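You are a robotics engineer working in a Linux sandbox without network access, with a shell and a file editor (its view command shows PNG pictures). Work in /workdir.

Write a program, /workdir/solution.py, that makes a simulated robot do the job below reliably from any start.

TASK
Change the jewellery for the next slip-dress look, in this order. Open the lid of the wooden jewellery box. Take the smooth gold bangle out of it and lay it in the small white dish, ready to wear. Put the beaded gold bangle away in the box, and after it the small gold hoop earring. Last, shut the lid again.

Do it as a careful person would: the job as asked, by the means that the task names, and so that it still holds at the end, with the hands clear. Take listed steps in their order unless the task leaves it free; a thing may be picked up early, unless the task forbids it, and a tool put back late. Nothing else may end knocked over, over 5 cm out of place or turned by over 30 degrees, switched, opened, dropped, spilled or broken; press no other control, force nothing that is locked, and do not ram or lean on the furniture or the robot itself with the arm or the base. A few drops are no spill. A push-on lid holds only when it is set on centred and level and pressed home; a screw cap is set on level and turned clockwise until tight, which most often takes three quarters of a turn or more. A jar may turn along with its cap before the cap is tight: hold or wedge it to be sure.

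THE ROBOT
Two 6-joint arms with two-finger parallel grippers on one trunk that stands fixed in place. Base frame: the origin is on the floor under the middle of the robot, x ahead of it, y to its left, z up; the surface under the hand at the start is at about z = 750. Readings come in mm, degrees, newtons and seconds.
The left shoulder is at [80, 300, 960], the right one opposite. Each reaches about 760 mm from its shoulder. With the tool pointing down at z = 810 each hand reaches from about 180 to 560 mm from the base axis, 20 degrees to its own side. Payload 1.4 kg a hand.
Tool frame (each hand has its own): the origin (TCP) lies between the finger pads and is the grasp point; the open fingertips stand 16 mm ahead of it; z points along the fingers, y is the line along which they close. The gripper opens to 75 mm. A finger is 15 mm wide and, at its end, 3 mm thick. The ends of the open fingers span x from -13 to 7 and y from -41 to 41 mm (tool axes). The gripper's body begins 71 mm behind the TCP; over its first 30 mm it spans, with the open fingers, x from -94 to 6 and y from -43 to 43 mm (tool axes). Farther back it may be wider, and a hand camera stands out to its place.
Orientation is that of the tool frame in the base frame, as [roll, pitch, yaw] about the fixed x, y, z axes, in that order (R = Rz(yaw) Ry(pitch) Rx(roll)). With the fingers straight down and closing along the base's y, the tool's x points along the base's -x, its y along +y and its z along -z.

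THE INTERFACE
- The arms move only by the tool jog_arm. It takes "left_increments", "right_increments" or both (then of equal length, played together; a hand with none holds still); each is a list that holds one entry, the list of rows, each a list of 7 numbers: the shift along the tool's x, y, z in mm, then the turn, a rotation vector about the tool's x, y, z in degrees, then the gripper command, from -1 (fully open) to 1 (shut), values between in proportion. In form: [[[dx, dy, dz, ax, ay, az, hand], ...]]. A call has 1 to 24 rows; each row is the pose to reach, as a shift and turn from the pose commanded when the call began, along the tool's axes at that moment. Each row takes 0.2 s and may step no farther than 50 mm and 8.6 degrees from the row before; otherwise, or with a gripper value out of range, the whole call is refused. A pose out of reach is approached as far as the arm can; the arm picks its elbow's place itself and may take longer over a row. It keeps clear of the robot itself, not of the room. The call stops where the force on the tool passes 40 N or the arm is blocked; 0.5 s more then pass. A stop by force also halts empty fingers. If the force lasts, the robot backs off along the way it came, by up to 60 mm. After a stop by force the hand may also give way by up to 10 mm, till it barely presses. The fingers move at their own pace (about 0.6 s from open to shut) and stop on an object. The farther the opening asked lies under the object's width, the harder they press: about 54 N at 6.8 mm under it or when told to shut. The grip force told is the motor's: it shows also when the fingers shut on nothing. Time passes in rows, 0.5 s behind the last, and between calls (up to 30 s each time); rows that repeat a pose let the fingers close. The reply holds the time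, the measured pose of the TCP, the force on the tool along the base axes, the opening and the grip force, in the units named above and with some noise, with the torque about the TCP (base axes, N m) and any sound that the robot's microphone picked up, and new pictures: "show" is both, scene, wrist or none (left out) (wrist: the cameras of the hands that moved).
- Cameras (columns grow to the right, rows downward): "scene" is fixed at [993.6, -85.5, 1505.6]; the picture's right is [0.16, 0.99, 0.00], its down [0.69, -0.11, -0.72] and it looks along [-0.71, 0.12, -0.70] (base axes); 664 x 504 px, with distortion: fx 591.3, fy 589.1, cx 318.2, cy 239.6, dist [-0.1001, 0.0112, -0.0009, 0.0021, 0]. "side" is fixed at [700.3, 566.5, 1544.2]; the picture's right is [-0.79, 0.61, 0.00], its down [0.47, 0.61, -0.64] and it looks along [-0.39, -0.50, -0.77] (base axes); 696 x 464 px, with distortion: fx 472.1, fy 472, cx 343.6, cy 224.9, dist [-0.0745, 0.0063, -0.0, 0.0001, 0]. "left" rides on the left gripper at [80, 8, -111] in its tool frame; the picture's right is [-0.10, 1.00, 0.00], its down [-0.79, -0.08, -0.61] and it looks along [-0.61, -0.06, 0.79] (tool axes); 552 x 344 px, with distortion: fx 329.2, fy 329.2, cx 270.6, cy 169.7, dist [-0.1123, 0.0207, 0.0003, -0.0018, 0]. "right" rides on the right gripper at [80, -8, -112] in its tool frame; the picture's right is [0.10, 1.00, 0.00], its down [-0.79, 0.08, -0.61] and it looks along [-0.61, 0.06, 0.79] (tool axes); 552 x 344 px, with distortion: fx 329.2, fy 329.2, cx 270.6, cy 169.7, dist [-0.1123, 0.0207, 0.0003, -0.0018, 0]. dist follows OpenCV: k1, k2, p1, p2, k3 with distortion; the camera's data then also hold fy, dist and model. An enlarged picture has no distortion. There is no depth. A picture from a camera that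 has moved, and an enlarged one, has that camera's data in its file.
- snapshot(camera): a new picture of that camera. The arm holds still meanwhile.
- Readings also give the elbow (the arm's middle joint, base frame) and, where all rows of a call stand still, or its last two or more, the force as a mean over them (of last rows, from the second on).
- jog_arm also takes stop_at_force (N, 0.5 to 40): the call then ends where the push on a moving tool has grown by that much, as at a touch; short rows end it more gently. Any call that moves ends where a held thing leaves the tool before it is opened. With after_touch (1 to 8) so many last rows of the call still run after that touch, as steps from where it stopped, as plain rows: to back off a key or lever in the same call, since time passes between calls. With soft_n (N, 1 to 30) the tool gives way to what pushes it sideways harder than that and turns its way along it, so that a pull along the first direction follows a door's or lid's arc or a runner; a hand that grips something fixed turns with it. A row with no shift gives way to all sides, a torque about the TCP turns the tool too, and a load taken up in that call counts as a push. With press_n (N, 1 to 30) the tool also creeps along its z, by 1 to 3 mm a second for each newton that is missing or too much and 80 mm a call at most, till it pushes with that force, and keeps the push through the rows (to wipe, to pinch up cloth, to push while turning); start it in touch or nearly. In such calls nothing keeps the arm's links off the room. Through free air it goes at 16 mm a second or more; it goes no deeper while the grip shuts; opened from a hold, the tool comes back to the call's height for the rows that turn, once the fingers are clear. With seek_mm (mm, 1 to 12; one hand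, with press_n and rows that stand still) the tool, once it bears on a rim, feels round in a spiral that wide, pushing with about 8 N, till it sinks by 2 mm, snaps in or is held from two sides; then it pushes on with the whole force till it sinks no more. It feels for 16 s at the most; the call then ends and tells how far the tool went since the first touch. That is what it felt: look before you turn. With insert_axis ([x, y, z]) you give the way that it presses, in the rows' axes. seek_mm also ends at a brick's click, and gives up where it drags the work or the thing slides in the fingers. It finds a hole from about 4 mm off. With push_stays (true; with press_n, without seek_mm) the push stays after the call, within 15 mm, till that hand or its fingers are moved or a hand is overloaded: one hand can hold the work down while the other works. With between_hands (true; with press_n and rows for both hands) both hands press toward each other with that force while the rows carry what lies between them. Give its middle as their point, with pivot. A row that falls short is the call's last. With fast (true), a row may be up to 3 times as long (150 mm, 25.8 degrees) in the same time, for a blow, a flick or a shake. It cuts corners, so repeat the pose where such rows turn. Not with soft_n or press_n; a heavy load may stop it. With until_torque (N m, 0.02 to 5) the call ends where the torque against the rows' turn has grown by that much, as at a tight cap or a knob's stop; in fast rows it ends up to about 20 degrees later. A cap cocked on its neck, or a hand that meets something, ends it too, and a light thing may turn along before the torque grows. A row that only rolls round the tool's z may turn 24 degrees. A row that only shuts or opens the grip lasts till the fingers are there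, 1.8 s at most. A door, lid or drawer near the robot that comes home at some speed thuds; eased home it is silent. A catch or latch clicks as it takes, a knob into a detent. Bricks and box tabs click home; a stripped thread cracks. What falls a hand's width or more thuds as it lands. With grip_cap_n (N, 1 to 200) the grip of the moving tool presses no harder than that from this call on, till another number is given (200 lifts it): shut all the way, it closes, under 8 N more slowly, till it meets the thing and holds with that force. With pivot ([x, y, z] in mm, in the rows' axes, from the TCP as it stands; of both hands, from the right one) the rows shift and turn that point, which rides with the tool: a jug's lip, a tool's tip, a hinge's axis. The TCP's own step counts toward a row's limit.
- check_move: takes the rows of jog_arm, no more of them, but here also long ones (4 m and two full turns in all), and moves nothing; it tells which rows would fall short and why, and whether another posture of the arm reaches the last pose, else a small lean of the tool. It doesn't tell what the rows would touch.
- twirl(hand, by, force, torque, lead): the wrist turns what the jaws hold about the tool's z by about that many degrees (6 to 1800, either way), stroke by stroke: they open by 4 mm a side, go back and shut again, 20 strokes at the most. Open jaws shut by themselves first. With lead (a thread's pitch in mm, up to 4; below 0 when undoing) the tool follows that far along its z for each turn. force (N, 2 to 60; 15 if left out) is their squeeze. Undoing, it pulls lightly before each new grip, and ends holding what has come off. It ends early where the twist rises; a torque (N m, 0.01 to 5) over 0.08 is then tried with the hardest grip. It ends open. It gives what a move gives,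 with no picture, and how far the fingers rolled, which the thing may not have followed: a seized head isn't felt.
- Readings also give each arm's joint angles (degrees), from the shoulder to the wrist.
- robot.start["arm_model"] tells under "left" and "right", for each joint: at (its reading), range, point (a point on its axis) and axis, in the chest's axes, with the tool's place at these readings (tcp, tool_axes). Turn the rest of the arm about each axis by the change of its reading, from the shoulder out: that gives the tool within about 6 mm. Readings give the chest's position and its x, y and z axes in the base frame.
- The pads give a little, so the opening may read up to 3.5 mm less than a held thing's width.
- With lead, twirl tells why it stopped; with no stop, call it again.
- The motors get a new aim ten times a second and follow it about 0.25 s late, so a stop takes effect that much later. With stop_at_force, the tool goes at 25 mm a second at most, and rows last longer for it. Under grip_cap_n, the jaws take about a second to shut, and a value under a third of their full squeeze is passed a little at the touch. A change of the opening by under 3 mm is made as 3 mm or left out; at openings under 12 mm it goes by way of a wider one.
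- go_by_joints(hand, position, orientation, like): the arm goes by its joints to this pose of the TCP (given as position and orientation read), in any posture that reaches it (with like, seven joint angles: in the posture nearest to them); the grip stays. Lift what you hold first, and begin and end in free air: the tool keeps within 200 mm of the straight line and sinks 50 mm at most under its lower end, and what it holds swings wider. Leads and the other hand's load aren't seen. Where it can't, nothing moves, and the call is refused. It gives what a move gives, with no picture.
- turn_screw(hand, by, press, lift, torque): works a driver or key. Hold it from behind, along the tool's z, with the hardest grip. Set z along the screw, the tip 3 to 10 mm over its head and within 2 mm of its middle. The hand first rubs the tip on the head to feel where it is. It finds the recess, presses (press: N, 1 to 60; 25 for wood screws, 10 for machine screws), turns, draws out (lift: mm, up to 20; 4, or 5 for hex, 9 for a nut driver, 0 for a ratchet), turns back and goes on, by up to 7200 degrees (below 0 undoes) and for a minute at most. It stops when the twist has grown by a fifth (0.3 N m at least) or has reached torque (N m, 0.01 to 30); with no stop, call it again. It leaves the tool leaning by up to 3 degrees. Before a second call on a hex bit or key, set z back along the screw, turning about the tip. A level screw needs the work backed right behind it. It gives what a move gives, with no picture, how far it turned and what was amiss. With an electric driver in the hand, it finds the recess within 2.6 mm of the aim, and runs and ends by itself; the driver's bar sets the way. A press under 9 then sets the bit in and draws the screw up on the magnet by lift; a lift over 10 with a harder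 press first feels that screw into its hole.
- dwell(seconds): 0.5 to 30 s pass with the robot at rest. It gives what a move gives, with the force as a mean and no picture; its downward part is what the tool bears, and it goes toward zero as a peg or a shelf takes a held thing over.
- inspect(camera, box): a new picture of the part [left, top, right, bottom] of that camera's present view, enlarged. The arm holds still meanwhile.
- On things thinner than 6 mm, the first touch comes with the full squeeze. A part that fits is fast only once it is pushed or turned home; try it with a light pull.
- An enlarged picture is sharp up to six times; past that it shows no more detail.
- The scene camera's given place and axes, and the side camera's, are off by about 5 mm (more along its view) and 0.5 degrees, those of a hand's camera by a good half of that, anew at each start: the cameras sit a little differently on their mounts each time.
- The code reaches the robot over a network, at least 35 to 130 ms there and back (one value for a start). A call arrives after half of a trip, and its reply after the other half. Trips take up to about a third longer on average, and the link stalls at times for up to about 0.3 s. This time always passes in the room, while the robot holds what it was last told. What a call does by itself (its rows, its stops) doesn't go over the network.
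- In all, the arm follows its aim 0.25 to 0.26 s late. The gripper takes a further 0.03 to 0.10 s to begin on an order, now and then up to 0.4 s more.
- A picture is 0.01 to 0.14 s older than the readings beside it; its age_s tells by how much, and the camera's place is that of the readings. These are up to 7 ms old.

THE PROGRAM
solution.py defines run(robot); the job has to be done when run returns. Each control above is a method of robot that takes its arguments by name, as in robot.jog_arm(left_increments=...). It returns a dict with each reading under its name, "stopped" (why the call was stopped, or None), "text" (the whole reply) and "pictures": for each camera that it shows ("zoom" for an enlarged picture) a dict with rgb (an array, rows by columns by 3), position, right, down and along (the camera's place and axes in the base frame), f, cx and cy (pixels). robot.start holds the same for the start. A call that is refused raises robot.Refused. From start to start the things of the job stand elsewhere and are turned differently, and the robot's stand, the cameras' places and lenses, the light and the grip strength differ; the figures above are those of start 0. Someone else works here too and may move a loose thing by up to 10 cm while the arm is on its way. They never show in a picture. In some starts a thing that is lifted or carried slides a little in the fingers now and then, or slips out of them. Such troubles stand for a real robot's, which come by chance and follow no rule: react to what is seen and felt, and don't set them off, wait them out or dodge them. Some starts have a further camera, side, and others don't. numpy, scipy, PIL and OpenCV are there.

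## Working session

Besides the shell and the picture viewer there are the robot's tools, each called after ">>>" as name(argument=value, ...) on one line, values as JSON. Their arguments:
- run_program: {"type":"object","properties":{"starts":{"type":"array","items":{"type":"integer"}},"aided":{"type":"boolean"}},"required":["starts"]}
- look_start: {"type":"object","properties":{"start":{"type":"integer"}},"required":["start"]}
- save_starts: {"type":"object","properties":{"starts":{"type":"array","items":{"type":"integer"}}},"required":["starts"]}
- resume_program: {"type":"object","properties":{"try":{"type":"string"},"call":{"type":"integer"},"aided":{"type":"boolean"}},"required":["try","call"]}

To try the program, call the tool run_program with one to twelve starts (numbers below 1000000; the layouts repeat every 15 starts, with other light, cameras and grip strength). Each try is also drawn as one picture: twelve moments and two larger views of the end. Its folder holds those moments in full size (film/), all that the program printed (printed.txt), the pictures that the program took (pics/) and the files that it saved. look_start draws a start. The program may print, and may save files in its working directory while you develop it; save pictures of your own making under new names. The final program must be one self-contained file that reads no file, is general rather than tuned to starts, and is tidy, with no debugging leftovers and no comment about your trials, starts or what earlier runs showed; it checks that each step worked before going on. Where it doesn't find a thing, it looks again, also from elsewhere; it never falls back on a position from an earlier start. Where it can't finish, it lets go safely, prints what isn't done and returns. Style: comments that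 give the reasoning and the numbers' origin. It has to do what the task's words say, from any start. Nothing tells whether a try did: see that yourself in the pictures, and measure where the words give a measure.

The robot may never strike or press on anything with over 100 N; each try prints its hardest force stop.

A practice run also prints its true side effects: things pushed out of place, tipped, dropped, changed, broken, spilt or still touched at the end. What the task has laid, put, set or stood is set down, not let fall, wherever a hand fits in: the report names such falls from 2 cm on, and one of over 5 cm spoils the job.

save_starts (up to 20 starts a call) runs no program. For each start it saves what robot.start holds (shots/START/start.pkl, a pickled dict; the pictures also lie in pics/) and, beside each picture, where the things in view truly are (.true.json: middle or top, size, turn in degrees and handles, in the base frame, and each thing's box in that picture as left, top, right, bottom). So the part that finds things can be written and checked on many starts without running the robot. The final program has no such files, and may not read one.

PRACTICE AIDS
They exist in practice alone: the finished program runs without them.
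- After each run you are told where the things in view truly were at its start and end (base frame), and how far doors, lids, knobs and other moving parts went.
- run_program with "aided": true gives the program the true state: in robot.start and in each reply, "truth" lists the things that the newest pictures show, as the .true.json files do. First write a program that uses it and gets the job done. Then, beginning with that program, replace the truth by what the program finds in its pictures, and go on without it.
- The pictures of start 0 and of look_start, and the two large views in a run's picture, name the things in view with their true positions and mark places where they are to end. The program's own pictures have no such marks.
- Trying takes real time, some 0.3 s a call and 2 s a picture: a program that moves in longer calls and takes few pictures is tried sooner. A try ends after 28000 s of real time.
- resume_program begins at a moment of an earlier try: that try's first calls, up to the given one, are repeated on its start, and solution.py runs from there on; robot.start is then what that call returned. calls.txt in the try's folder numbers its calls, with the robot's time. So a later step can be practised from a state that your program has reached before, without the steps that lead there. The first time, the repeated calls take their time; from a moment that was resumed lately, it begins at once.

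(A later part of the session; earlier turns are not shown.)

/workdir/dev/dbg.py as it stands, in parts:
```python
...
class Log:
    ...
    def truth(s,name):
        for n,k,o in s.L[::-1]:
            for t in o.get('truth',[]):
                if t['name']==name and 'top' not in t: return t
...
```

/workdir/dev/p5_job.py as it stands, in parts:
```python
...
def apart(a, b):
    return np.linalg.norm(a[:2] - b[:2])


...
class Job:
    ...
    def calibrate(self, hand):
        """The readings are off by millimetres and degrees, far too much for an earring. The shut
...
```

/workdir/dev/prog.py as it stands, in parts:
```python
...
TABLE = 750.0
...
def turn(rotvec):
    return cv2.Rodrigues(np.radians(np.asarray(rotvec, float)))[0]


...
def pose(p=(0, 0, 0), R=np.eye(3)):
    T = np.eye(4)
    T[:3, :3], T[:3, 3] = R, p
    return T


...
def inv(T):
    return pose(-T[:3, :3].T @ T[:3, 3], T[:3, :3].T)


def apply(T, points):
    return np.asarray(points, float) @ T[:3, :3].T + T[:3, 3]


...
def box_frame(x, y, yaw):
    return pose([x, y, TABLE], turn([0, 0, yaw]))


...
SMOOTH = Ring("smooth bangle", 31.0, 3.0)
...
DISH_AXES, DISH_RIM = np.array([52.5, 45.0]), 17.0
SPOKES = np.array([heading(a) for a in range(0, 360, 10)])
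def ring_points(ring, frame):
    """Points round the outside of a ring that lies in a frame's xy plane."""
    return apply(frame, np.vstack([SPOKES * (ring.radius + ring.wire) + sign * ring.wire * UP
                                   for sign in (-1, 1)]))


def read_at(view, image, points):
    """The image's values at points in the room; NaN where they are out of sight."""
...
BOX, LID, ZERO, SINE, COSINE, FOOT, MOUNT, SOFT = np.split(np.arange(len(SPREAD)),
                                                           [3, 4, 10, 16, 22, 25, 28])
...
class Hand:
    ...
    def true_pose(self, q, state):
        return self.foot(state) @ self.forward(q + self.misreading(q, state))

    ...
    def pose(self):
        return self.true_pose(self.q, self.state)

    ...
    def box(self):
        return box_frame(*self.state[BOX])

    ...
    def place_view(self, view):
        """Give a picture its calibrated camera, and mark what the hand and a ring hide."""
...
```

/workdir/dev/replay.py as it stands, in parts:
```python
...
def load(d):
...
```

View /tmp/m.png

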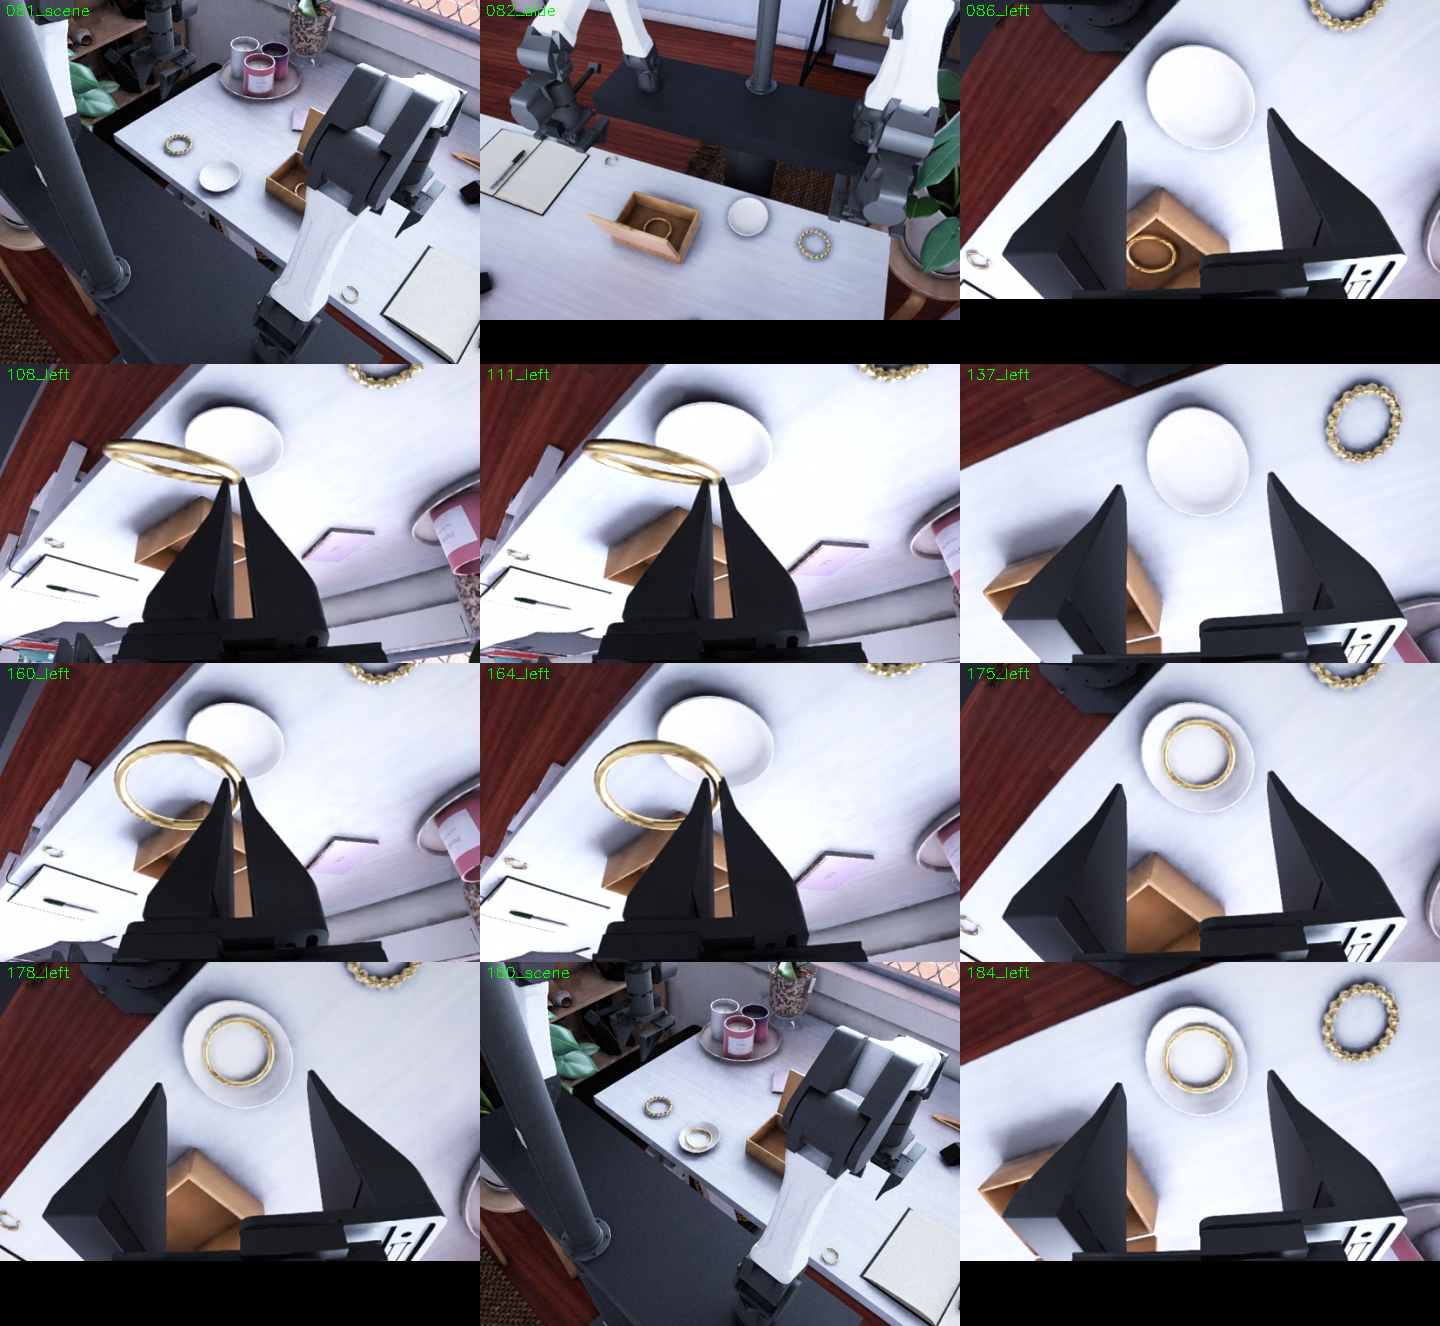

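```bash
cd /workdir && cat dev/replay.py; cat dev/build.sh; cat dev/summ.py | head -60; sed -n 1,200p dev/p4_hand.py
```

```text
import sys,pickle; sys.path.insert(0,'/workdir/dev')
from prog import *
class Fake:
    def __init__(s,start): s.start=start
    def snapshot(s,camera): return s.o
    def dwell(s,seconds): return s.last
def load(d):
    L=pickle.load(open(d+'/log.pkl','rb'));r=Fake(L[0][2]);H={s:Hand(r,s) for s in('left','right')};V={'left':[],'right':[]};T={}
    for i,(n,k,o) in enumerate(L):
        for t in o.get('truth',[]):
            if 'top' not in t: T[t['name']]=t
        if 'left_position' in o:
            r.last=o
            for h in H.values(): h.note(o)
        if n=='snapshot' and k['camera'] in H:
            r.o=o;v=H[k['camera']].look();v.truth=dict(T);v.call=i;V[k['camera']].append(v)
    return H,V,L
cd /workdir/dev; (echo "from dbg import log, TRUTH, HELD"; cat p[0-9]_*.py) > prog.py
cat > /workdir/solution.py <<'F'
import sys; sys.path.insert(0,'/workdir/dev')
import prog, dbg
def run(robot):
    robot=dbg.Log(robot)
    try: prog.run(robot)
    finally: robot.save()
F
import sys,pickle,glob,numpy as np,os
np.set_printoptions(precision=0,suppress=True,legacy='1.25')
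N=['plain bangle','beaded bangle','hoop earring','trinket dish','jewellery box']
for d in sorted(glob.glob('/workdir/runs/'+sys.argv[1]+'*')):
    if not os.path.exists(d+'/log.pkl'): print(d,'no log');continue
    L=pickle.load(open(d+'/log.pkl','rb'));last={};ev=[]
    for i,(n,k,o) in enumerate(L):
        for t in o.get('truth',[]):
            if 'top' in t or t['name'] not in N: continue
            c=np.array(t['centre']);p=last.get(t['name']);last[t['name']]=c
            near=any(np.linalg.norm(c-np.array(o.get(s+'_position',[0,0,0])))<75 and o[s+'_opening']<18 for s in('left','right'))
            if p is not None and np.linalg.norm(c-p)>15 and (not near or t['name'] in N[3:]): ev.append('[%d] %s %s->%s'%(i,t['name'],p,c))
    print(d[14:],len(L),'%.0fs'%L[-1][2].get('time',0),'; '.join(ev))
    for l in open(d+'/log.txt'):
        if any(w in l for w in('SLIP','STOP','SETBACK','TROUBLE','box False','SCENARIO')): print('    ',l.strip()[:190])


# ---------------------------------------------------------------------------------------------
# One arm with its gripper and camera
# ---------------------------------------------------------------------------------------------

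FULL_OPENING = 75.0
# A finger in the tool's axes, as the hand cameras show it: z, far edge x, thickness. The near
# edge runs straight at x = 6, so its end is the lowest point of a hand that leans forward.
FINGER = [(16, -4, 3), (-8, -23, 6), (-48, -55, 22), (-71, -94, 24)]
TIP = np.array([6.0, 0.0, 16.0])
TIP_MARK = (5.0, 1.5, 14.0)  # middle of a tip's last 40 square pixels: x, y past the pad, z
# Behind the fingers: the gripper's body, the wrist's two motors, the camera and its stalk.
HAND_PARTS = [((-94, -43, -101), (6, 43, -71)), ((-78, -34, -140), (-10, 34, -101)),
              ((-118, -45, -275), (-5, 45, -140)), ((62, -24, -130), (98, 24, -94)),
              ((-10, -12, -140), (62, 12, -112))]
# Friction leaves each joint behind its command, in the way it last moved. These degrees are two
# thirds of that lag: making up for all of it would overshoot.
JOINT_LAG = np.array([0.07, 0.5, 0.47, 0.25, 0.2, 0.2])
# The joints give under the hand's weight: degrees for each mm that a degree would lower it.
SAG = np.array([0, 0.2, 0.2, 0.5, 0.3, 0])
# What calibration estimates, with the spread expected of each.
SPREAD = np.r_[15, 15, 5, 0.1,  # the box: x, y, yaw (these take up the first joint's zero), lid
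               0.01, 2, 2, 2, 2, 3.5,  # zero errors of the joints
               np.full(12, 0.65),  # their errors that go with the sine and cosine of the angle
               4, 0.5, 0.5,  # height and two tilts of the arm's foot
               0.25, 0.25, 0.25,  # turn of the camera on its mount
               0.3]  # share by which the sag differs from SAG
BOX, LID, ZERO, SINE, COSINE, FOOT, MOUNT, SOFT = np.split(np.arange(len(SPREAD)),
                                                           [3, 4, 10, 16, 22, 25, 28])
PLAY = np.array([0.5, 0.5, 0.5, 0.12, 0.12, 0.12])  # left over in each single view: mm, degrees


def surface(low, high, spacing):
    """Points all over the faces of a block."""
    lines = [np.linspace(a, b, int((b - a) / spacing) + 2) for a, b in zip(low, high)]
    points = np.stack(np.meshgrid(*lines), -1).reshape(-1, 3)
    return points[((points == low) | (points == high)).any(1)]


HAND_BODY = np.vstack([surface(low, high, 14 if high[2] > -140 else 22)
                       for low, high in HAND_PARTS])


def hand_points(opening):
    """Points on the hand, close enough together that no wall of the box fits between them."""
    z = np.linspace(16, -71, 12)
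    far, thick = (np.interp(-z, -np.array(FINGER)[:, 0], np.array(FINGER)[:, k]) for k in (1, 2))
    return np.vstack([HAND_BODY] + [np.c_[6 + s * (far - 6), sign * (opening / 2 + thick), z]
                                    for s in (0, 0.25, 0.5, 0.75, 1) for sign in (-1, 1)])


def tip_pixel(bright, guess):
    """Middle of the last 40 dark square pixels of a finger; a middle doesn't shift with blur."""
    u, v = np.round(guess).astype(int)
    window = bright[v - 30:v + 34, u - 36:u + 36]
    dark = window < (np.percentile(window, 4) + np.percentile(window, 75)) / 2
    labels = cv2.connectedComponents(dark.astype(np.uint8))[1]
    rows, columns = np.nonzero(labels == np.bincount(labels[-1], labels[-1] > 0).argmax())
    u, v = u - 36 + int(columns[rows <= rows.min() + 2].mean()), v - 30 + rows.min()
    window = bright[v - 4:v + 10, u - 12:u + 13].astype(float)
    high, low = np.median(window[:3]), np.percentile(window, 4)
    cover = np.clip((high - window) / max(high - low, 1), 0, 1)
    cover[cover < 0.12] = 0
    per_row = cover.sum(1)
    cover *= np.clip((40 - np.cumsum(per_row) + per_row) / (per_row + 1e-6), 0, 1)[:, None]
    middle = (cover * np.indices(cover.shape)).sum((1, 2)) / (cover.sum() + 1e-9)
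    return middle[::-1] + (u - 12, v - 4)


class Held:
    """A ring in the fingers. pinch is a frame (in the tool's axes) on its wire, with y toward its
    middle and z up; taken_at is the pose at which the fingers shut."""

    def __init__(self, ring, pinch, taken_at):
        self.ring, self.pinch, self.taken_at = ring, pinch, taken_at
        self.frame = self.swung(np.zeros(3))

    def swung(self, rotvec):
        return self.pinch @ pose(R=turn(rotvec)) @ pose([0, self.ring.radius, 0])


class Hand:
    """Poses are true ones (readings corrected by the calibration) unless named as read."""

    def __init__(self, robot, side):
        self.robot, self.side = robot, side
        model = robot.start["arm_model"][side]
        real = [i for i, axis in enumerate(model["axis"]) if np.linalg.norm(axis) > 0.5]
        chest = pose(robot.start["chest position"],
                     nearest_rotation(np.transpose(robot.start["chest axes"])))
        self.q0, self.limits = np.array(model["at"])[real], np.array(model["range"])[real]
        self.points = apply(chest, np.array(model["point"])[real])
        self.axes = np.array(model["axis"])[real] @ chest[:3, :3].T
        self.axes /= np.linalg.norm(self.axes, axis=1, keepdims=True)
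        self.tool0 = chest @ pose(model["tcp"], nearest_rotation(np.transpose(model["tool_axes"])))
        self.weighs_at = apply(self.tool0, [-40, 0, -120])  # about the middle of the hand
        self.forget((2000, 0, 0))  # the box isn't seen yet: it is in nobody's way
        self.q, self.way, self.grip = self.q0, np.zeros(6), -1.0
        self.held = None
        self.note(robot.start)
        self.home = pose([-60, 0, 40]) @ self.read
        self.mount = inv(self.read) @ View(robot.start["pictures"][side]).T
        self.mount_shift = np.zeros(3)

    # --- kinematics

    def chain(self, q):
        """The motion of the last link from its place at the start, and the joints' axes."""
        T, points, axes = np.eye(4), [], []
        for point, axis, angle in zip(self.points, self.axes, q - self.q0):
            points.append(apply(T, point))
            axes.append(T[:3, :3] @ axis)
            T = T @ about(point, axis * angle)
        return T, np.array(points), np.array(axes)

    def forward(self, q):
        return self.chain(q)[0] @ self.tool0

    def solve(self, T, q):
        """Joint angles for a pose as read, and the error left (mm; a degree counts as 3 mm)."""
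        weight = np.array([1, 1, 1, 3, 3, 3.0])
        for _ in range(20):
            now, points, axes = self.chain(q)
            now = now @ self.tool0
            error = gap(now, T) * weight
            if np.abs(error).max() < 0.02:
                break
            J = (np.hstack([np.radians(np.cross(axes, now[:3, 3] - points)), axes]) * weight).T
            step = np.linalg.solve(J.T @ J + 0.02 * np.eye(6), J.T @ error)
            q = np.clip(q + step * min(1, 25 / np.abs(step).max()), *self.limits.T)
        return q, np.linalg.norm(error)

    def misreading(self, q, state):
        """True joint angles less their readings."""
        T, points, axes = self.chain(q)
        lift = np.radians(np.cross(axes, apply(T, self.weighs_at) - points))[:, 2]
        return (state[ZERO] + state[SINE] * np.sin(np.radians(q))
                + state[COSINE] * np.cos(np.radians(q)) - (1 + state[SOFT]) * SAG * lift)

    def foot(self, state):
        height, roll, pitch = state[FOOT]
        return about(self.points[0], [roll, pitch, 0], UP * height)

    def true_pose(self, q, state):
        return self.foot(state) @ self.forward(q + self.misreading(q, state))

    def joints_for(self, T, q):
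        """Joint readings, near q, at which the tool truly stands at T, and the error left."""
        true, error = self.solve(inv(self.foot(self.state)) @ T, q)
        q = true - self.misreading(true, self.state)
        return true - self.misreading(q, self.state), error

    def reaches(self, *poses, elbow=26):
        """In reach with room to spare: a nearly straight elbow follows its commands badly."""
        q = self.q0
        for T in poses:
            q, error = self.joints_for(T, q)
            spare = np.minimum(q - self.limits[:, 0], self.limits[:, 1] - q)
            if error > 0.5 or (spare < [4, 4, elbow, 4, 4, 4]).any():
                return False
        return True

    @property
    def pose(self):
        return self.true_pose(self.q, self.state)

    def bearing(self, point):
        """Direction from the arm's foot to a point, in degrees."""
        d = np.asarray(point)[:2] - self.points[0, :2]
        return np.degrees(np.arctan2(d[1], d[0]))

    # --- the box, as this arm has measured it

    @property
    def box(self):
        return box_frame(*self.state[BOX])

    @property
    def lid(self):
        return float(np.clip(self.state[LID[0]], 0, LID_OPEN))

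    @property
    def obstacles(self):
        return box_obstacles(self.box, self.lid)

    def doubt_box(self, shift, yaw, lid):
        """Allow for the box and its lid having moved by about this much."""
        self.covariance[:4, :4] += np.diag(np.square([shift, shift, yaw, lid]))

    def room(self, *poses, opening=None):
        """How far the hand and its load stay from the box at these poses."""
        body = hand_points(self.opening if opening is None else opening)
        if self.held:
            body = np.vstack([body, ring_points(self.held.ring, self.held.frame)])
        return clearance(self.obstacles, np.vstack([apply(T, body) for T in poses]))

    # --- motion

    def note(self, reply):
```

```bash
cd /workdir && sed -n 200,430p dev/p4_hand.py; cat dev/mkrings.py | head -50; ls runs | wc -l; ls shots | head -30
```

```text
    def note(self, reply):
        angles = reply[self.side + "_orientation"]
        self.read = pose(reply[self.side + "_position"],
                         Rotation.from_euler("xyz", angles, degrees=True).as_matrix())
        self.q = self.solve(self.read, self.q)[0]
        self.opening, self.stopped = reply[self.side + "_opening"], reply.get("stopped")

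    def jog(self, rows, **options):
        rows = [[float(v) for v in row] + [float(self.grip)] for row in rows]
        self.note(self.robot.jog_arm(**{self.side + "_increments": [rows]}, **options))
        if self.held and self.opening < 0.6 * self.held.ring.wire:
            log("SLIP", self.stopped, self.opening, self.pose[:3, 3], TRUTH(self.held.ring))  # DEV
            self.held, self.stopped = None, "the ring has slipped out"
        if self.stopped:
            log("STOP", self.stopped, self.opening, self.pose[:3, 3])  # DEV
            self.way = np.zeros(6)
            raise Setback("the %s arm was stopped: %s" % (self.side, self.stopped))

    def move(self, *poses, step=30.0):
        """Go straight from pose to pose, at most step mm a row. Each joint is commanded ahead by
        its friction lag, so that it comes to rest on target."""
        path, last, q = [], self.pose, self.q
        for T in poses:
            d, ahead = gap(last, T), self.joints_for(T, q)[0]
            # Joints trail unequally, so fast ones would bend the path: 6 degrees a row at most.
            turned = max(np.linalg.norm(d[3:]), np.abs(ahead - q).max())
            n = int(max(np.linalg.norm(d[:3]) / step, turned / 6.0)) + 1
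            path += [between(last, T, (i + 1) / n) for i in range(n)]
            last, q = T, ahead
        while path:
            q, rows = self.q, [np.zeros(6)]
            commanded = inv(self.forward(q + JOINT_LAG * self.way))
            while path and len(rows) < 24:
                ahead = self.joints_for(path[0], q)[0]
                way = np.clip(self.way + (ahead - q) / 0.15, -1, 1)
                row = gap(np.eye(4), commanded @ self.forward(ahead + JOINT_LAG * way))
                d = row - rows[-1]
                part = max(np.linalg.norm(d[:3]) / 48, np.linalg.norm(d[3:]) / 8.2)  # row limits
                if part > 1:
                    rows.append(rows[-1] + d / part)
                else:
                    rows.append(row)
                    q, self.way = ahead, way
                    path.pop(0)
            self.jog(rows[1:] + rows[-1:])

    def settle(self, T, step=20.0):
        """Move to T and correct; friction allows no better than about 2 mm."""
        for _ in range(3):
            self.move(T, step=step)
            if np.linalg.norm(gap(self.pose, T)[:3]) < 2.0:
                break

    def is_free(self, A, B, margin):
        steps = np.linspace(0, 1, int(np.linalg.norm(gap(A, B)) / 12) + 2)
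        return self.room(*[between(A, B, s) for s in steps]) >= margin

    def ways_out(self, T, margin):
        """Poses above T, drawn back toward the arm's foot or leaning more, each with a cost."""
        ways = [(0, T)]
        for rise, back, lean in product((0, 35, 80, 130, 180), (0, 50, 120), (0, 20)):
            out = pose(rise * UP - back * heading(self.bearing(T[:3, 3]))) @ T
            out = out @ pose(R=turn([0, -lean, 0]))
            # Nearer than x = 230 the hand would be under the robot's shoulders.
            if out[0, 3] > 230 and self.reaches(out, elbow=12) and self.is_free(T, out, margin):
                ways.append((rise + back / 2 + lean + 1, out))
        return ways

    def travel(self, T):
        """Go to T by a low way that keeps off the box. Both ends are above the flat things on the
        table, and no part of the way is lower."""
        here, step = self.pose, 22.0 if self.held else 30.0
        margin = min(15, self.room(here) - 1, self.room(T) - 1)
        if self.is_free(here, T, margin):
            return self.move(T, step=step)
        for margin in (margin, min(margin, 6) - 2):
            pairs = product(self.ways_out(here, margin), self.ways_out(T, margin))
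            for (first, A), (last, B) in sorted(pairs, key=lambda pair: pair[0][0] + pair[1][0]):
                if self.is_free(A, B, margin):
                    log("   way", first, last, margin)  # DEV
                    detour = [P for cost, P in ((first, A), (last, B)) if cost]
                    return self.move(*detour, T, step=step)
        raise Setback("the %s arm finds no free way" % self.side)

    def set_fingers(self, opening, force=200, rows=3):
        self.grip = 1 - 2 * opening / FULL_OPENING
        self.jog(np.zeros((rows, 6)), grip_cap_n=force)
        return self.opening

    # --- the hand's camera

    def camera_pose(self, q, state):
        """The mount's turn is taken about the fingertips, whose place in the picture is known."""
        return (self.true_pose(q, state)
                @ about([TIP_MARK[0], 0, TIP_MARK[2]], state[MOUNT], self.mount_shift) @ self.mount)

    def place_view(self, view):
        """Give a picture its calibrated camera, and mark what the hand and a ring hide."""
        view.T, view.blocks = self.camera_pose(view.q, self.state), self.obstacles
        tool = self.true_pose(view.q, self.state)
        view.hidden = view.outline(apply(tool, corners((-94, -75, -75), (7, 75, -55))))
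        for sign in (-1, 1):
            for pair in zip(FINGER, FINGER[1:]):
                points = [(x, sign * (view.opening / 2 + y), z) for z, far, thick in pair
                          for x in (6, far) for y in (0, thick)]
                view.hidden |= view.outline(apply(tool, points), grow=3)
        if view.ring is not None:
            view.hidden |= view.outline(view.ring, grow=6)
        return view

    def look(self):
        """A picture taken at rest: while the soft arm still swings, the readings don't tell where
        the camera is."""
        self.note(self.robot.dwell(seconds=0.5))
        view = View(self.robot.snapshot(camera=self.side)["pictures"][self.side])
        view.q, view.opening, view.ring = self.q, self.opening, None
        return self.place_view(view)

    def see_held(self, view):
        """Measure how the ring sits in the fingers: it swivels and tips as they shut."""
        held, tool, view.blocks = self.held, self.true_pose(view.q, self.state), []
        swings = np.array(list(product(range(-18, 19, 3), range(-36, 37, 4), range(-30, 31, 3))))
        scores = ring_scores(view, held.ring, np.array([tool @ held.swung(s) for s in swings]))
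        # Drooping looks much like swivelling but is rarer; near ties are averaged.
        weights = np.exp((scores - (swings[:, 0] / 100) ** 2) / 0.02)
        if scores.max() > 0.3:  # with less of its outline in sight, trust the grip instead
            held.frame = held.swung(weights @ swings / weights.sum())
        log("  in hand %.2f" % scores.max(), weights @ swings / weights.sum())  # DEV
        view.ring = ring_points(held.ring, tool @ held.frame)
        self.place_view(view)

    def aim(self, target, R, distance, above=10.0):
        """A pose that shows the target so many degrees above the picture's middle, which is
        clear of the fingers."""
        ray = self.mount[:3, :3] @ turn([above, 0, 0]) @ UP
        return tool_at(target, R, self.mount[:3, 3] + distance * ray)

    def find_mount(self, views):
        """Where the camera truly sits, from where it sees the two fingertips. The fingers stay
        put while the background changes, so the brightest of all pictures shows them cleanly."""
        bright = np.max([view.rgb.max(-1) for view in views], 0)
        view, half = views[0], views[0].opening / 2 + TIP_MARK[1]
        tips = np.array([[TIP_MARK[0], sign * half, TIP_MARK[2]] for sign in (-1, 1)])
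        rays = view.rays([tip_pixel(bright, p) for p in view.project(tips, self.mount)], self.mount)
        across = [np.eye(3) - np.outer(d, d) / (d @ d) for d in rays]
        place = np.linalg.solve(sum(across), across[0] @ tips[0] + across[1] @ tips[1])
        shift = place - self.mount[:3, 3]
        if np.linalg.norm(across[0] @ (place - tips[0])) < 1.5 and np.linalg.norm(shift) < 16:
            self.mount_shift = shift

    def fit_box(self, view, start, reaches, both):
        """Fit box, lid and calibration to the box's outline in one view, from a first guess at
        box and lid: a step of a Kalman filter. Gives the share of the outline that agrees (with
        both, that of box or lid, whichever is worse), the new state and its covariance."""
        n = len(self.state)

        def camera(x):  # in the box's frame; the last six numbers are this view's own play
            T = self.camera_pose(view.q, x[:n])
            return inv(box_frame(*x[BOX])) @ about(T[:3, 3], x[n + 3:], x[n:n + 3]) @ T

        prior = np.r_[self.state, np.zeros(6)]
        stiffness = np.linalg.inv(block_diag(self.covariance, np.diag(PLAY ** 2)))
        x = np.r_[start, prior[4:]]
        for reach in reaches:
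            angle = x[LID[0]]
            edges = box_edges(view, camera(x), angle, reach)
            points, swings, pixels, normals, found, counts = edges
            if found.sum() < 25:
                return 0.0, None, None

            def misfit(x):
                swung = apply(lid_swing(x[LID[0]] - angle), points)
                seen = view.project(np.where(swings[:, None], swung, points), camera(x))
                return ((seen - pixels) * normals).sum(1) / (normals ** 2).sum(1)

            J = np.transpose([misfit(x + 0.01 * e) for e in np.eye(n + 6)] - misfit(x)) / 0.01
            for _ in range(3):
                r = misfit(x)
                # Neighbouring points err alike, so each counts as if it were 1.5 steps unsure.
                weight = found / (1 + (r / (reach / 4)) ** 2) / 1.5 ** 2
                H = stiffness + J.T @ (J * weight[:, None])
                x = x - np.linalg.solve(H, J.T @ (weight * r) + stiffness @ (x - prior))
        agrees = found & (np.abs(misfit(x)) < 1.2)
        parts = (swings, ~swings) if both else (swings | ~swings,)
        share = min(np.average(agrees[p], weights=counts[p]) for p in parts if p.sum() >= 12)
        view.fit = (share, len(agrees), swings.sum(), x[n:], pixels, agrees)  # DEV
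        return share, x[:n], np.linalg.inv(H)[:n, :n]

    def see_box(self, view, lids=()):
        """Bring box, lid and calibration up to date from a view; False if it doesn't show the box.
        lids: other angles to try where the lid isn't as expected."""
        share, state, covariance = self.fit_box(view, self.state[:4], (9, 6, 4, 3, 3), len(lids))
        if share < 0.85:
            # Half of a misplaced outline still finds edges, and more where one runs beside it.
            # So search for the box, with no trust in the old place.
            trust = self.covariance.copy()
            self.doubt_box(60, 20, 30 if len(lids) else 0)
            spots = [(*spot_box(view, lid, self.state[BOX]), lid) for lid in (self.lid, *lids)]
            for place, _, lid in sorted(spots, key=lambda spot: -spot[1])[:2]:
                other = self.fit_box(view, np.r_[place, lid], (12, 8, 5, 3, 3), len(lids))
                if other[0] > share + 0.12:
                    share, state, covariance = other
            self.covariance = trust
        if share < 0.55:
            return False
        self.state, self.covariance = state, covariance
        self.place_view(view)
        return True

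    def forget(self, box):
        """Drop the calibration, and take the box to stand about at (x, y, yaw)."""
        self.state, self.covariance = np.zeros(len(SPREAD)), np.diag(SPREAD ** 2.0)
        self.state[BOX] = box

    def calibrate(self, views):
        """Calibrate afresh on views of the shut box. Gives the mean share of their outlines that
        agrees with the result. One false fit would mislead all later ones, so while that share is
        poor, each view has a turn at being the first."""
        self.find_mount(views)
        box, results = self.state[BOX], []
        for first in range(len(views)):
            self.forget(box)
            for view in views[first:] + views[:first]:
                self.see_box(self.place_view(view))
            share = np.mean([self.fit_box(view, self.state[:4], (3, 3), 0)[0] for view in views])
            results.append((share, self.state, self.covariance))
            if share > 0.88:
                break
        share, self.state, self.covariance = max(results, key=lambda result: result[0])
        self.tries = len(results)  # DEV
        return share
# collects calibrated hand views in which a ring lies free, with its true place in that arm's frame
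import sys; sys.path.insert(0,'/workdir/dev')
from replay import *
import glob,os
N={'plain bangle':SMOOTH,'beaded bangle':BEADED,'hoop earring':EARRING}
os.makedirs('/tmp/rings',exist_ok=True)
for d in sorted(sum([glob.glob('/workdir/runs/'+a+'*') for a in sys.argv[1:]],[])):
    out='/tmp/rings/'+os.path.basename(d)+'.pkl'
    if os.path.exists(out) or not os.path.exists(d+'/log.pkl'): continue
    H,V,L=load(d);D=[]
    for side,h in H.items():
        vs=V[side]
        if len(vs)<6: continue
        b=vs[0].truth['jewellery box'];h.state[BOX]=b['centre'][:2]+[0];h.find_mount(vs[:6])
        for v in vs[:6]: h.see_box(h.place_view(v))
        M=h.box@inv(box_frame(*b['centre'][:2],b['yaw']));a=h.state[2]-b['yaw']
        for v in vs[6:]:
            if v.opening<14: continue
            t=v.truth;b=t['jewellery box'];h.state[:4]=np.r_[apply(M,b['centre'])[:2],b['yaw']+a,t['jewellery box lid']['now']];h.place_view(v)
            now={x['name'] for x in L[v.call][2]['truth']}
            for n,ring in N.items():
                if n not in now: continue
                c=apply(M,t[n]['centre'])
                if np.linalg.norm(c-v.T[:3,3])<380 and np.isfinite(read_at(v,v.hidden.astype(float),c+SPOKES*ring.radius)).mean()>.5:
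                    D.append(dict(run=os.path.basename(d),view=v,ring=ring.name,c=c,tilt=t[n]['tilt'],truth=t[n],inbox=in_box(h,c),M=M))
    pickle.dump(D,open(out,'wb'));print(d,len(D),flush=True)
121
0
1
10
11
12
13
14
15
16
17
18
19
2
3
4
5
6
7
8
9
```

```bash
cd /workdir && sh dev/build.sh && cat dev/dbg.py && ls runs/*/log.pkl | wc -l && nproc && free -g && ls /tmp/rings 2>/dev/null | wc -l
```

```text
import numpy as np,pickle,cv2
np.set_printoptions(precision=1,suppress=True,linewidth=250,legacy='1.25')
R=[None]
NAMES={'smooth bangle':'plain bangle','earring':'hoop earring','dish':'trinket dish'}
class Log:
    def __init__(s,robot): s.r=robot; s.start=robot.start; s.Refused=robot.Refused; s.L=[('start',{},robot.start)]; s.last=robot.start; R[0]=s
    def __getattr__(s,n):
        f=getattr(s.r,n)
        def g(**k):
            o=f(**k); s.L.append((n,k,o)); s.last=o; return o
        return g
    def save(s): pickle.dump(s.L,open('log.pkl','wb'))
    def truth(s,name):
        for n,k,o in s.L[::-1]:
            for t in o.get('truth',[]):
                if t['name']==name and 'top' not in t: return t
def TRUTH(x):
    if isinstance(x,str): return R[0].truth(NAMES.get(x,x)) or {'now':None}
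    t=R[0].truth(NAMES.get(x.name,x.name));return t and (t['centre'],t['yaw'],t['tilt'])
def HELD(hand,ring):
    t=TRUTH(ring)
    if not t: return None
    T=hand.pose;return (np.array(t[0])-T[:3,3])@T[:3,:3],t[1],t[2]
_f=[None]
def log(*a):
    if _f[0] is None:_f[0]=open('log.txt','w')
    print('[%d]'%(len(R[0].L)-1) if R[0] else '',*a,file=_f[0],flush=True)
def draw(view,name=None):
    im=cv2.resize(view.rgb[...,::-1],None,fx=2,fy=2,interpolation=cv2.INTER_CUBIC)
    c,_=cv2.findContours(cv2.resize(view.hidden,None,fx=2,fy=2),cv2.RETR_LIST,cv2.CHAIN_APPROX_NONE);cv2.drawContours(im,c,-1,(0,0,255),1)
    if hasattr(view,'fit'):
        for v,a in zip(view.fit[4],view.fit[5]): cv2.circle(im,tuple((v*2+1).astype(int)),2,(0,160,0) if a else (255,0,255),-1)
    if name: cv2.imwrite(name+'.png',im)
    return im
94
2
               total        used        free      shared  buff/cache   available
Mem:               3           0           3           0           0           3
Swap:              0           0           0
33
```

>>> run_program(starts=[25502], aided=true)

```text
start 25502: the program ran to its end; ended at 260 s after 180 calls; force stops 0; side effects: none; picture: runs/037_start25502/film.png
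truly, at the start (base frame, mm): jewellery box lid middle [429.0, -110.0, 804.0], turned to -0.0 degrees (shut 0.0, open 105.0); trinket dish top [329.0, 82.0, 754.0], turned -177.0 degrees; beaded bangle middle [343.0, 245.0, 755.0], turned 122.0 degrees; hoop earring middle [282.0, -322.0, 752.0], turned 89.0 degrees; notebook cover middle [390.0, -473.0, 757.0], turned to 0.0 degrees (shut 178.0, open 0.0); jewellery box middle [430.0, -110.0, 775.0], turned 0.0 degrees; trinket dish middle [329.0, 82.0, 759.0], turned -177.0 degrees; scented candle middle [668.0, 247.0, 806.0], turned -40.0 degrees; green pen middle [413.0, -564.0, 763.0], turned -1.0 degrees; scented candle middle [712.0, 342.0, 806.0], turned 0.0 degrees; open notebook middle [390.0, -625.0, 755.0], turned 0.0 degrees; soft leather tie belt middle [707.0, -412.0, 768.0], its own corners [[694.0, -428.0, 779.0], [719.0, -397.0, 776.0], [712.0, -393.0, 754.0], [687.0, -423.0, 754.0]], 8% lying open; round tray middle [725.0, 288.0, 757.0], turned 0.0 degrees; scented candle middle [765.0, 268.0, 800.0], turned -75.0 degrees; spiral notepad middle [663.0, 34.0, 754.0], turned -55.0 degrees
truly, at the end (base frame, mm): jewellery box lid middle [509.0, -107.0, 859.0], turned to 104.4 degrees (shut 0.0, open 105.0); plain bangle middle [329.0, 88.0, 759.0], turned -60.0 degrees; trinket dish top [331.0, 86.0, 754.0], turned -178.0 degrees; beaded bangle middle [343.0, 245.0, 755.0], turned 122.0 degrees; jewellery box top [430.0, -108.0, 756.0], turned 1.0 degrees; hoop earring middle [282.0, -322.0, 752.0], turned 89.0 degrees; notebook cover middle [390.0, -473.0, 757.0], turned to 0.0 degrees (shut 178.0, open 0.0); jewellery box middle [430.0, -108.0, 775.0], turned 1.0 degrees; trinket dish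 middle [331.0, 86.0, 759.0], turned -178.0 degrees; green pen middle [413.0, -564.0, 763.0], turned -1.0 degrees; open notebook middle [390.0, -625.0, 755.0], turned 0.0 degrees; scented candle middle [668.0, 247.0, 806.0], turned -40.0 degrees; scented candle middle [712.0, 342.0, 806.0], turned 0.0 degrees; soft leather tie belt middle [707.0, -412.0, 768.0], its own corners [[694.0, -428.0, 779.0], [719.0, -397.0, 776.0], [712.0, -393.0, 754.0], [687.0, -423.0, 754.0]], 8% lying open; round tray middle [725.0, 288.0, 757.0], turned 0.0 degrees
truly, parts that move: jewellery box lid turns from 0 (shut) to 105 (open) degrees: -0 at the start, -0 to 105 on the way, 104.4 at the end; notebook cover turns from 178 (shut) to 0 (open) degrees: 0 at the start, 0 to 0 on the way, 0 at the end
Trying again: the place for the smooth bangle isn't where it was
Not done, as the dish is nowhere to be seen: lay the smooth bangle in the dish; put the beaded bangle in the box; put the earring in the box; check the bangles; shut the lid.
```

```bash
cd /workdir && cp dev/old/solution_v3.py solution.py; grep -n "match d\|SETB\|TROUB\|cal " runs/037_start25502/log.txt | cut -c1-150
```

```text
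1:[19] cal left 0.93 1 [-0.3 -0.4  3. ] [ 438.7 -114.1   -1.1    0.     0.    -1.6   -0.8   -1.6    0.8    3.4] ['0.92', '0.94', '0.93', '0.99', '0.96
2:[38] cal right 0.89 1 [-1.3 -0.  -1.6] [ 425.8 -107.9    0.5    0.    -0.    -1.5   -0.7    1.6    0.1    1. ] ['0.83', '0.85', '0.93', '0.93', '0.8
17:[65]    match d [ 199.2 -250.6  767. ] 0.21 1.00 105 [0. 0.] False
18:[65]    match d [320.4  78.4 767. ] 0.40 1.00 0 [0. 0.] False
19:[66]    match d [ 328.2 -435.4  767. ] 0.07 1.00 60 [0. 0.] False
20:[66]    match d [330.6  77.2 767. ] 0.84 1.00 0 [0. 0.] False
21:[66]    match d [312.  172.6 767. ] 0.05 1.00 30 [0. 0.] False
22:[69]    match d [339.   77.2 767. ] 0.50 1.00 0 [0. 0.] False
33:[84]    match d [333.   71.2 767. ] 0.44 0.58 120 [0. 0.] False
35:[87]    match d [336.   80.2 767. ] 0.40 0.69 15 [0. 0.] False
37:[90]    match d [336.   77.2 767. ] 0.38 0.67 15 [0. 0.] False
38:[90] SETBACK the place for the smooth bangle isn't where it was
42:[105]    match d [339.6  78.4 767. ] 0.56 1.00 0 [0. 0.] False
52:[122]    match d [331.8  71.2 767. ] 0.45 0.56 90 [0. 0.] False
54:[125]    match d [331.2  70.6 767. ] 0.44 0.58 105 [0. 0.] False
56:[128]    match d [331.8  69.4 767. ] 0.51 0.56 105 [0. 0.] False
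60:[138]    match d [338.   79.4 767. ] 0.47 0.81 165 [0. 0.] False
61:[141]    match d [338.4  83.2 767. ] 0.37 1.00 15 [0. 0.] False
62:[143]    match d [ 198.6 -250.6  767. ] 0.27 1.00 105 [0. 0.] False
63:[143]    match d [688.8 265.  767. ] 0.31 1.00 60 [0. 0.] False
64:[144]    match d [307.8 -20.8 767. ] -0.01 1.00 90 [0. 0.] False
65:[144]    match d [332.4  82.6 767. ] 0.74 1.00 0 [0. 0.] False
66:[144]    match d [314.4 230.8 767. ] 0.05 1.00 15 [0. 0.] False
67:[147]    match d [337.8  82.  767. ] 0.40 1.00 15 [0. 0.] False
68:[150]    match d [292.2 175.8 767. ] 0.07 1.00 90 [0. 0.] False
69:[153]    match d [658.2  43.2 767. ] 0.15 1.00 120 [0. 0.] False
70:[156]    match d [207.  307.2 767. ] 0.51 0.31 90 [0. 0.] False
71:[159]    match d [720.  357.6 767. ] 0.22 1.00 135 [0. 0.] False
72:[163]    match d [318.6  85.2 767. ] 0.52 0.72 165 [0. 0.] False
73:[166]    match d [ 730.8 -346.2  767. ] 0.18 0.67 135 [0. 0.] False
74:[169]    match d [ 432.  -433.8  767. ] 0.30 0.50 30 [0. 0.] False
75:[172]    match d [ 672. -480.  767.] 0.50 0.28 60 [0. 0.] False
76:[176]    match d [ 307.8 -126.6  767. ] 0.07 0.67 165 [0. 0.] False
77:[179]    match d [696.6 212.4 767. ] 0.13 1.00 120 [0. 0.] False
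78:[179] TROUBLE the dish is nowhere to be seen
```

```bash
cd /workdir && echo "dish match scores in earlier runs:"; for d in runs/0[23]*; do [ -f $d/log.txt ] && echo $(basename $d | cut -c10-) $(grep "match d" $d/log.txt | sed 's/.*\] *\(-\?[01]\.[0-9][0-9]\) \([01]\.[0-9][0-9]\).*/\1/' | tr '\n' ' '); done | cut -c1-100 | tail -70
```

```text
dish match scores in earlier runs:
123456
24
26
307 0.14 0.77 0.04 0.81
40417 0.19 0.77 0.31 0.93
9001
40417 0.18 0.78 0.34 0.93 0.92 0.93 0.80
123456 0.11 0.76 0.15 0.84 0.85 0.79
18 0.15 0.84 0.45 0.87 0.83 0.89
20 0.14 0.86 0.23 0.78 0.85 0.65
24 0.24 0.89 0.08 0.87 0.87 0.84
26 0.16 0.72 0.02 0.75 0.89 0.73
28 0.17 0.81 0.16 0.79 0.88 0.78
307 0.14 0.76 0.04 0.82 0.82 0.84 0.69
9001 0.49 0.01 0.86 0.01 0.90 0.85 0.89
79 0.24 0.87 0.25 0.86 0.85 0.71
95 0.04 0.73 0.14 0.88 0.88 0.80
30 0.15 0.85 0.20 0.61 0.81 0.64
30 0.15 0.85 0.16 0.68 0.84
33 0.11 0.77 0.14 0.82 0.25 0.77 0.89 0.73
34 0.22 0.89 -0.04 0.85
35 0.25 0.71 0.38 0.80 -0.20 0.68 0.89 0.66
36 -0.01 0.58 0.12 0.84 0.85 0.81
38 0.18 0.72 0.22 0.69 0.87 0.60 0.73 0.60
39 0.19 0.67 0.19 0.67
39 0.17 0.67 0.17 0.71 0.83 0.59
40 0.12 0.87 0.18 0.78 0.79 0.85 0.68 0.75 0.67
41 0.20 0.60 0.29 0.50 0.85 0.60
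42 0.20 0.77 0.20 0.75 0.83 0.68 0.75 0.72
43 0.09 0.82 0.21 0.79 0.81 0.73 0.72 0.72
44 0.62 0.12 0.77 0.09 0.81 0.63 0.77
52 0.46 0.84 0.18 0.85 0.85 0.88 0.78
53 0.11 0.58 0.20 0.77 0.90 0.75 0.74 0.72
54 0.00 0.77 0.29 0.88 0.87 0.85
58 0.11 0.81 0.30 0.83 0.84 0.82
68 0.40 0.79 0.27 0.85 0.90 0.75
83 0.13 0.79 0.58 0.73 0.91 0.76
2401 0.14 0.82 0.20 0.76
10808 0.13 0.84 0.02 0.75 0.89 0.70
113 0.30 0.87 0.08 0.89 0.91 0.85
2401 0.14 0.82 0.18 0.57 0.77 0.47
98 0.02 0.68 0.07 0.86 0.90 0.84
25502 0.21 0.40 0.07 0.84 0.05 0.50 0.44 0.40 0.38 0.56 0.45 0.44 0.51 0.47 0.37 0.27 0.31 -0.01 0.7
```

```bash
cd /workdir && cat > dev/mkdish.py <<'E'
# collects calibrated hand views that show the dish, with its true place in that arm's frame
import sys; sys.path.insert(0,'/workdir/dev')
from replay import *
import glob,os
os.makedirs('/tmp/dish',exist_ok=True)
for d in sorted(sum([glob.glob('/workdir/runs/'+a+'*') for a in sys.argv[1:]],[])):
    out='/tmp/dish/'+os.path.basename(d)+'.pkl'
    if os.path.exists(out) or not os.path.exists(d+'/log.pkl'): continue
    try: H,V,L=load(d)
    except Exception as e: print(d,'fail',e);continue
    D=[]
    for side,h in H.items():
        vs=V[side]
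        if len(vs)<6 or 'jewellery box' not in vs[0].truth: continue
        b=vs[0].truth['jewellery box'];h.state[BOX]=b['centre'][:2]+[0]
        if h.calibrate(vs[:6])<.75: continue
        M=h.box@inv(box_frame(*b['centre'][:2],b['yaw']));a=h.state[2]-b['yaw']
        for v in vs:
            t=v.truth
            if 'trinket dish' not in t: continue
            b=t['jewellery box'];h.state[:4]=np.r_[apply(M,b['centre'])[:2],b['yaw']+a,t['jewellery box lid']['now']];h.place_view(v)
            c=apply(M,t['trinket dish']['centre']);c[2]=TABLE+DISH_RIM;kind='empty';r=None
            if 'plain bangle' in t:
                r=apply(M,t['plain bangle']['centre'])
                if v.opening<14 and np.linalg.norm(r-h.true_pose(v.q,h.state)[:3,3])<70:
                    kind='held'
                    v.ring=np.vstack([ring_points(SMOOTH,pose(r,turn(s))) for s in([0,0,0],)]);h.place_view(v)
                elif apart(r,c)<30: kind='laid'
            seen=np.isfinite(read_at(v,v.hidden.astype(float),c+SPOKES*48)).mean()
            D.append(dict(run=os.path.basename(d),view=v,c=c,yaw=t['trinket dish']['yaw']+a,kind=kind,r=r,seen=seen,dist=np.linalg.norm(c-v.T[:3,3])))
    for e in D: e['view'].truth=None;e['view'].fit=None
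    pickle.dump(D,open(out,'wb'));print(d,len(D),flush=True)
E
ls runs/*/log.pkl | sed 's/runs.//; s/.log.pkl//' | tr '\n' ' '; time python dev/mkdish.py 037
```

```text
002_start0 003_start0 003_start2 003_start3 004_start3 005_start3 006_start3 007_start3 008_start1 009_start0 010_start0 011_start0 012_start11 012_start13 012_start14 012_start2 012_start4 012_start5 012_start7 012_start8 013_start0 014_start1 014_start11 014_start2 014_start3 014_start4 014_start7 015_start10 015_start13 015_start3 015_start5 015_start6 015_start7 015_start8 015_start9 016_start11 016_start12 016_start2 016_start4 016_start7 016_start9 018_start11 018_start4 018_start9 019_start101 019_start2033 019_start24 019_start26 019_start40417 019_start555555 019_start7 019_start718 020_start123456 020_start24 020_start26 020_start307 020_start40417 020_start9001 021_start40417 022_start123456 022_start18 022_start20 022_start24 022_start26 022_start28 022_start307 022_start9001 024_start79 024_start95 025_start30 026_start30 027_start33 027_start34 027_start35 027_start36 027_start38 027_start39 028_start39 029_start40 030_start41 030_start42 030_start43 030_start44 031_start52 031_start53 031_start54 031_start58 032_start68 032_start83 034_start2401 035_start10808 035_start113 035_start2401 035_start98 037_start25502 /workdir/runs/037_start25502 41
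real	0m7.065s
user	0m7.025s
sys	0m0.152s
```

```bash
cd /workdir && python - <<'E' > /tmp/sel.txt
import glob,os
last={}
for f in sorted(glob.glob('runs/*/log.pkl')):
    d=f.split('/')[1]
    if d[:3]<'012' or d[:3] in('019',): continue
    s=d.split('start')[1];n=os.path.getsize(f)
    if s not in last or n>0.8*last[s][1]: last[s]=(d,n)
print(' '.join(d for d,n in last.values()))
E
cat /tmp/sel.txt; sed -i "s#glob.glob('/workdir/runs/'+a+'\*')#glob.glob('/workdir/runs/'+a+('' if 'start' in a else '*'))#" dev/mkdish.py
set -- $(cat /tmp/sel.txt); A=""; B=""; i=0; for x in "$@"; do if [ $((i%2)) = 0 ]; then A="$A $x"; else B="$B $x"; fi; i=$((i+1)); done
export OMP_NUM_THREADS=1 OPENBLAS_NUM_THREADS=1
(python dev/mkdish.py $A > /tmp/a.txt 2>&1 &  python dev/mkdish.py $B > /tmp/b.txt 2>&1; wait); cat /tmp/a.txt /tmp/b.txt | sed 's/.*runs.//' | tr '\n' ';'; du -sh /tmp/dish
```

```text
018_start11 015_start13 012_start14 016_start2 018_start4 015_start5 016_start7 015_start8 013_start0 014_start1 015_start3 015_start10 015_start6 018_start9 016_start12 022_start123456 022_start24 022_start26 022_start307 021_start40417 022_start9001 022_start18 022_start20 022_start28 024_start79 024_start95 026_start30 027_start33 027_start34 027_start35 027_start36 027_start38 028_start39 029_start40 030_start41 030_start42 030_start43 030_start44 031_start52 031_start53 031_start54 031_start58 032_start68 032_start83 035_start2401 035_start10808 035_start113 035_start98 037_start25502
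012_start14 20;013_start0 30;015_start3 32;015_start6 32;016_start12 30;016_start7 40;018_start11 42;018_start4 42;022_start20 32;022_start24 32;022_start307 35;022_start9001 32;024_start79 34;026_start30 37;027_start34 37;027_start36 54;028_start39 45;030_start41 51;030_start43 65;031_start52 37;031_start54 32;032_start68 32;035_start113 32;035_start2401 32;014_start1 34;015_start10 30;015_start13 30;015_start5 36;015_start8 32;016_start2 31;018_start9 40;021_start40417 37;022_start123456 32;022_start18 32;022_start26 32;022_start28 34;024_start95 34;027_start33 49;027_start35 45;027_start38 48;029_start40 47;030_start42 45;030_start44 39;031_start53 42;031_start58 32;032_start83 32;035_start10808 32;035_start98 32;1.3G	/tmp/dish
```

```bash
cd /workdir && python - <<'E'
import cv2,numpy as np
ims=[]
for f,(x,y) in [('086_left',(277,112)),('108_left',(270,90)),('178_left',(274,106)),('137_left',(274,112))]:
    im=cv2.imread('runs/036_start25502/pics/%s.png'%f)[y-80:y+80,x-85:x+85]
    ims.append(cv2.resize(im,None,fx=2.1,fy=2.1,interpolation=cv2.INTER_CUBIC))
a=np.hstack(ims);b=np.clip((a.astype(float)-170)*3,0,255).astype(np.uint8)
cv2.imwrite('/tmp/m.png',np.vstack([a,b]))
E
```

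```text
(no output)
```

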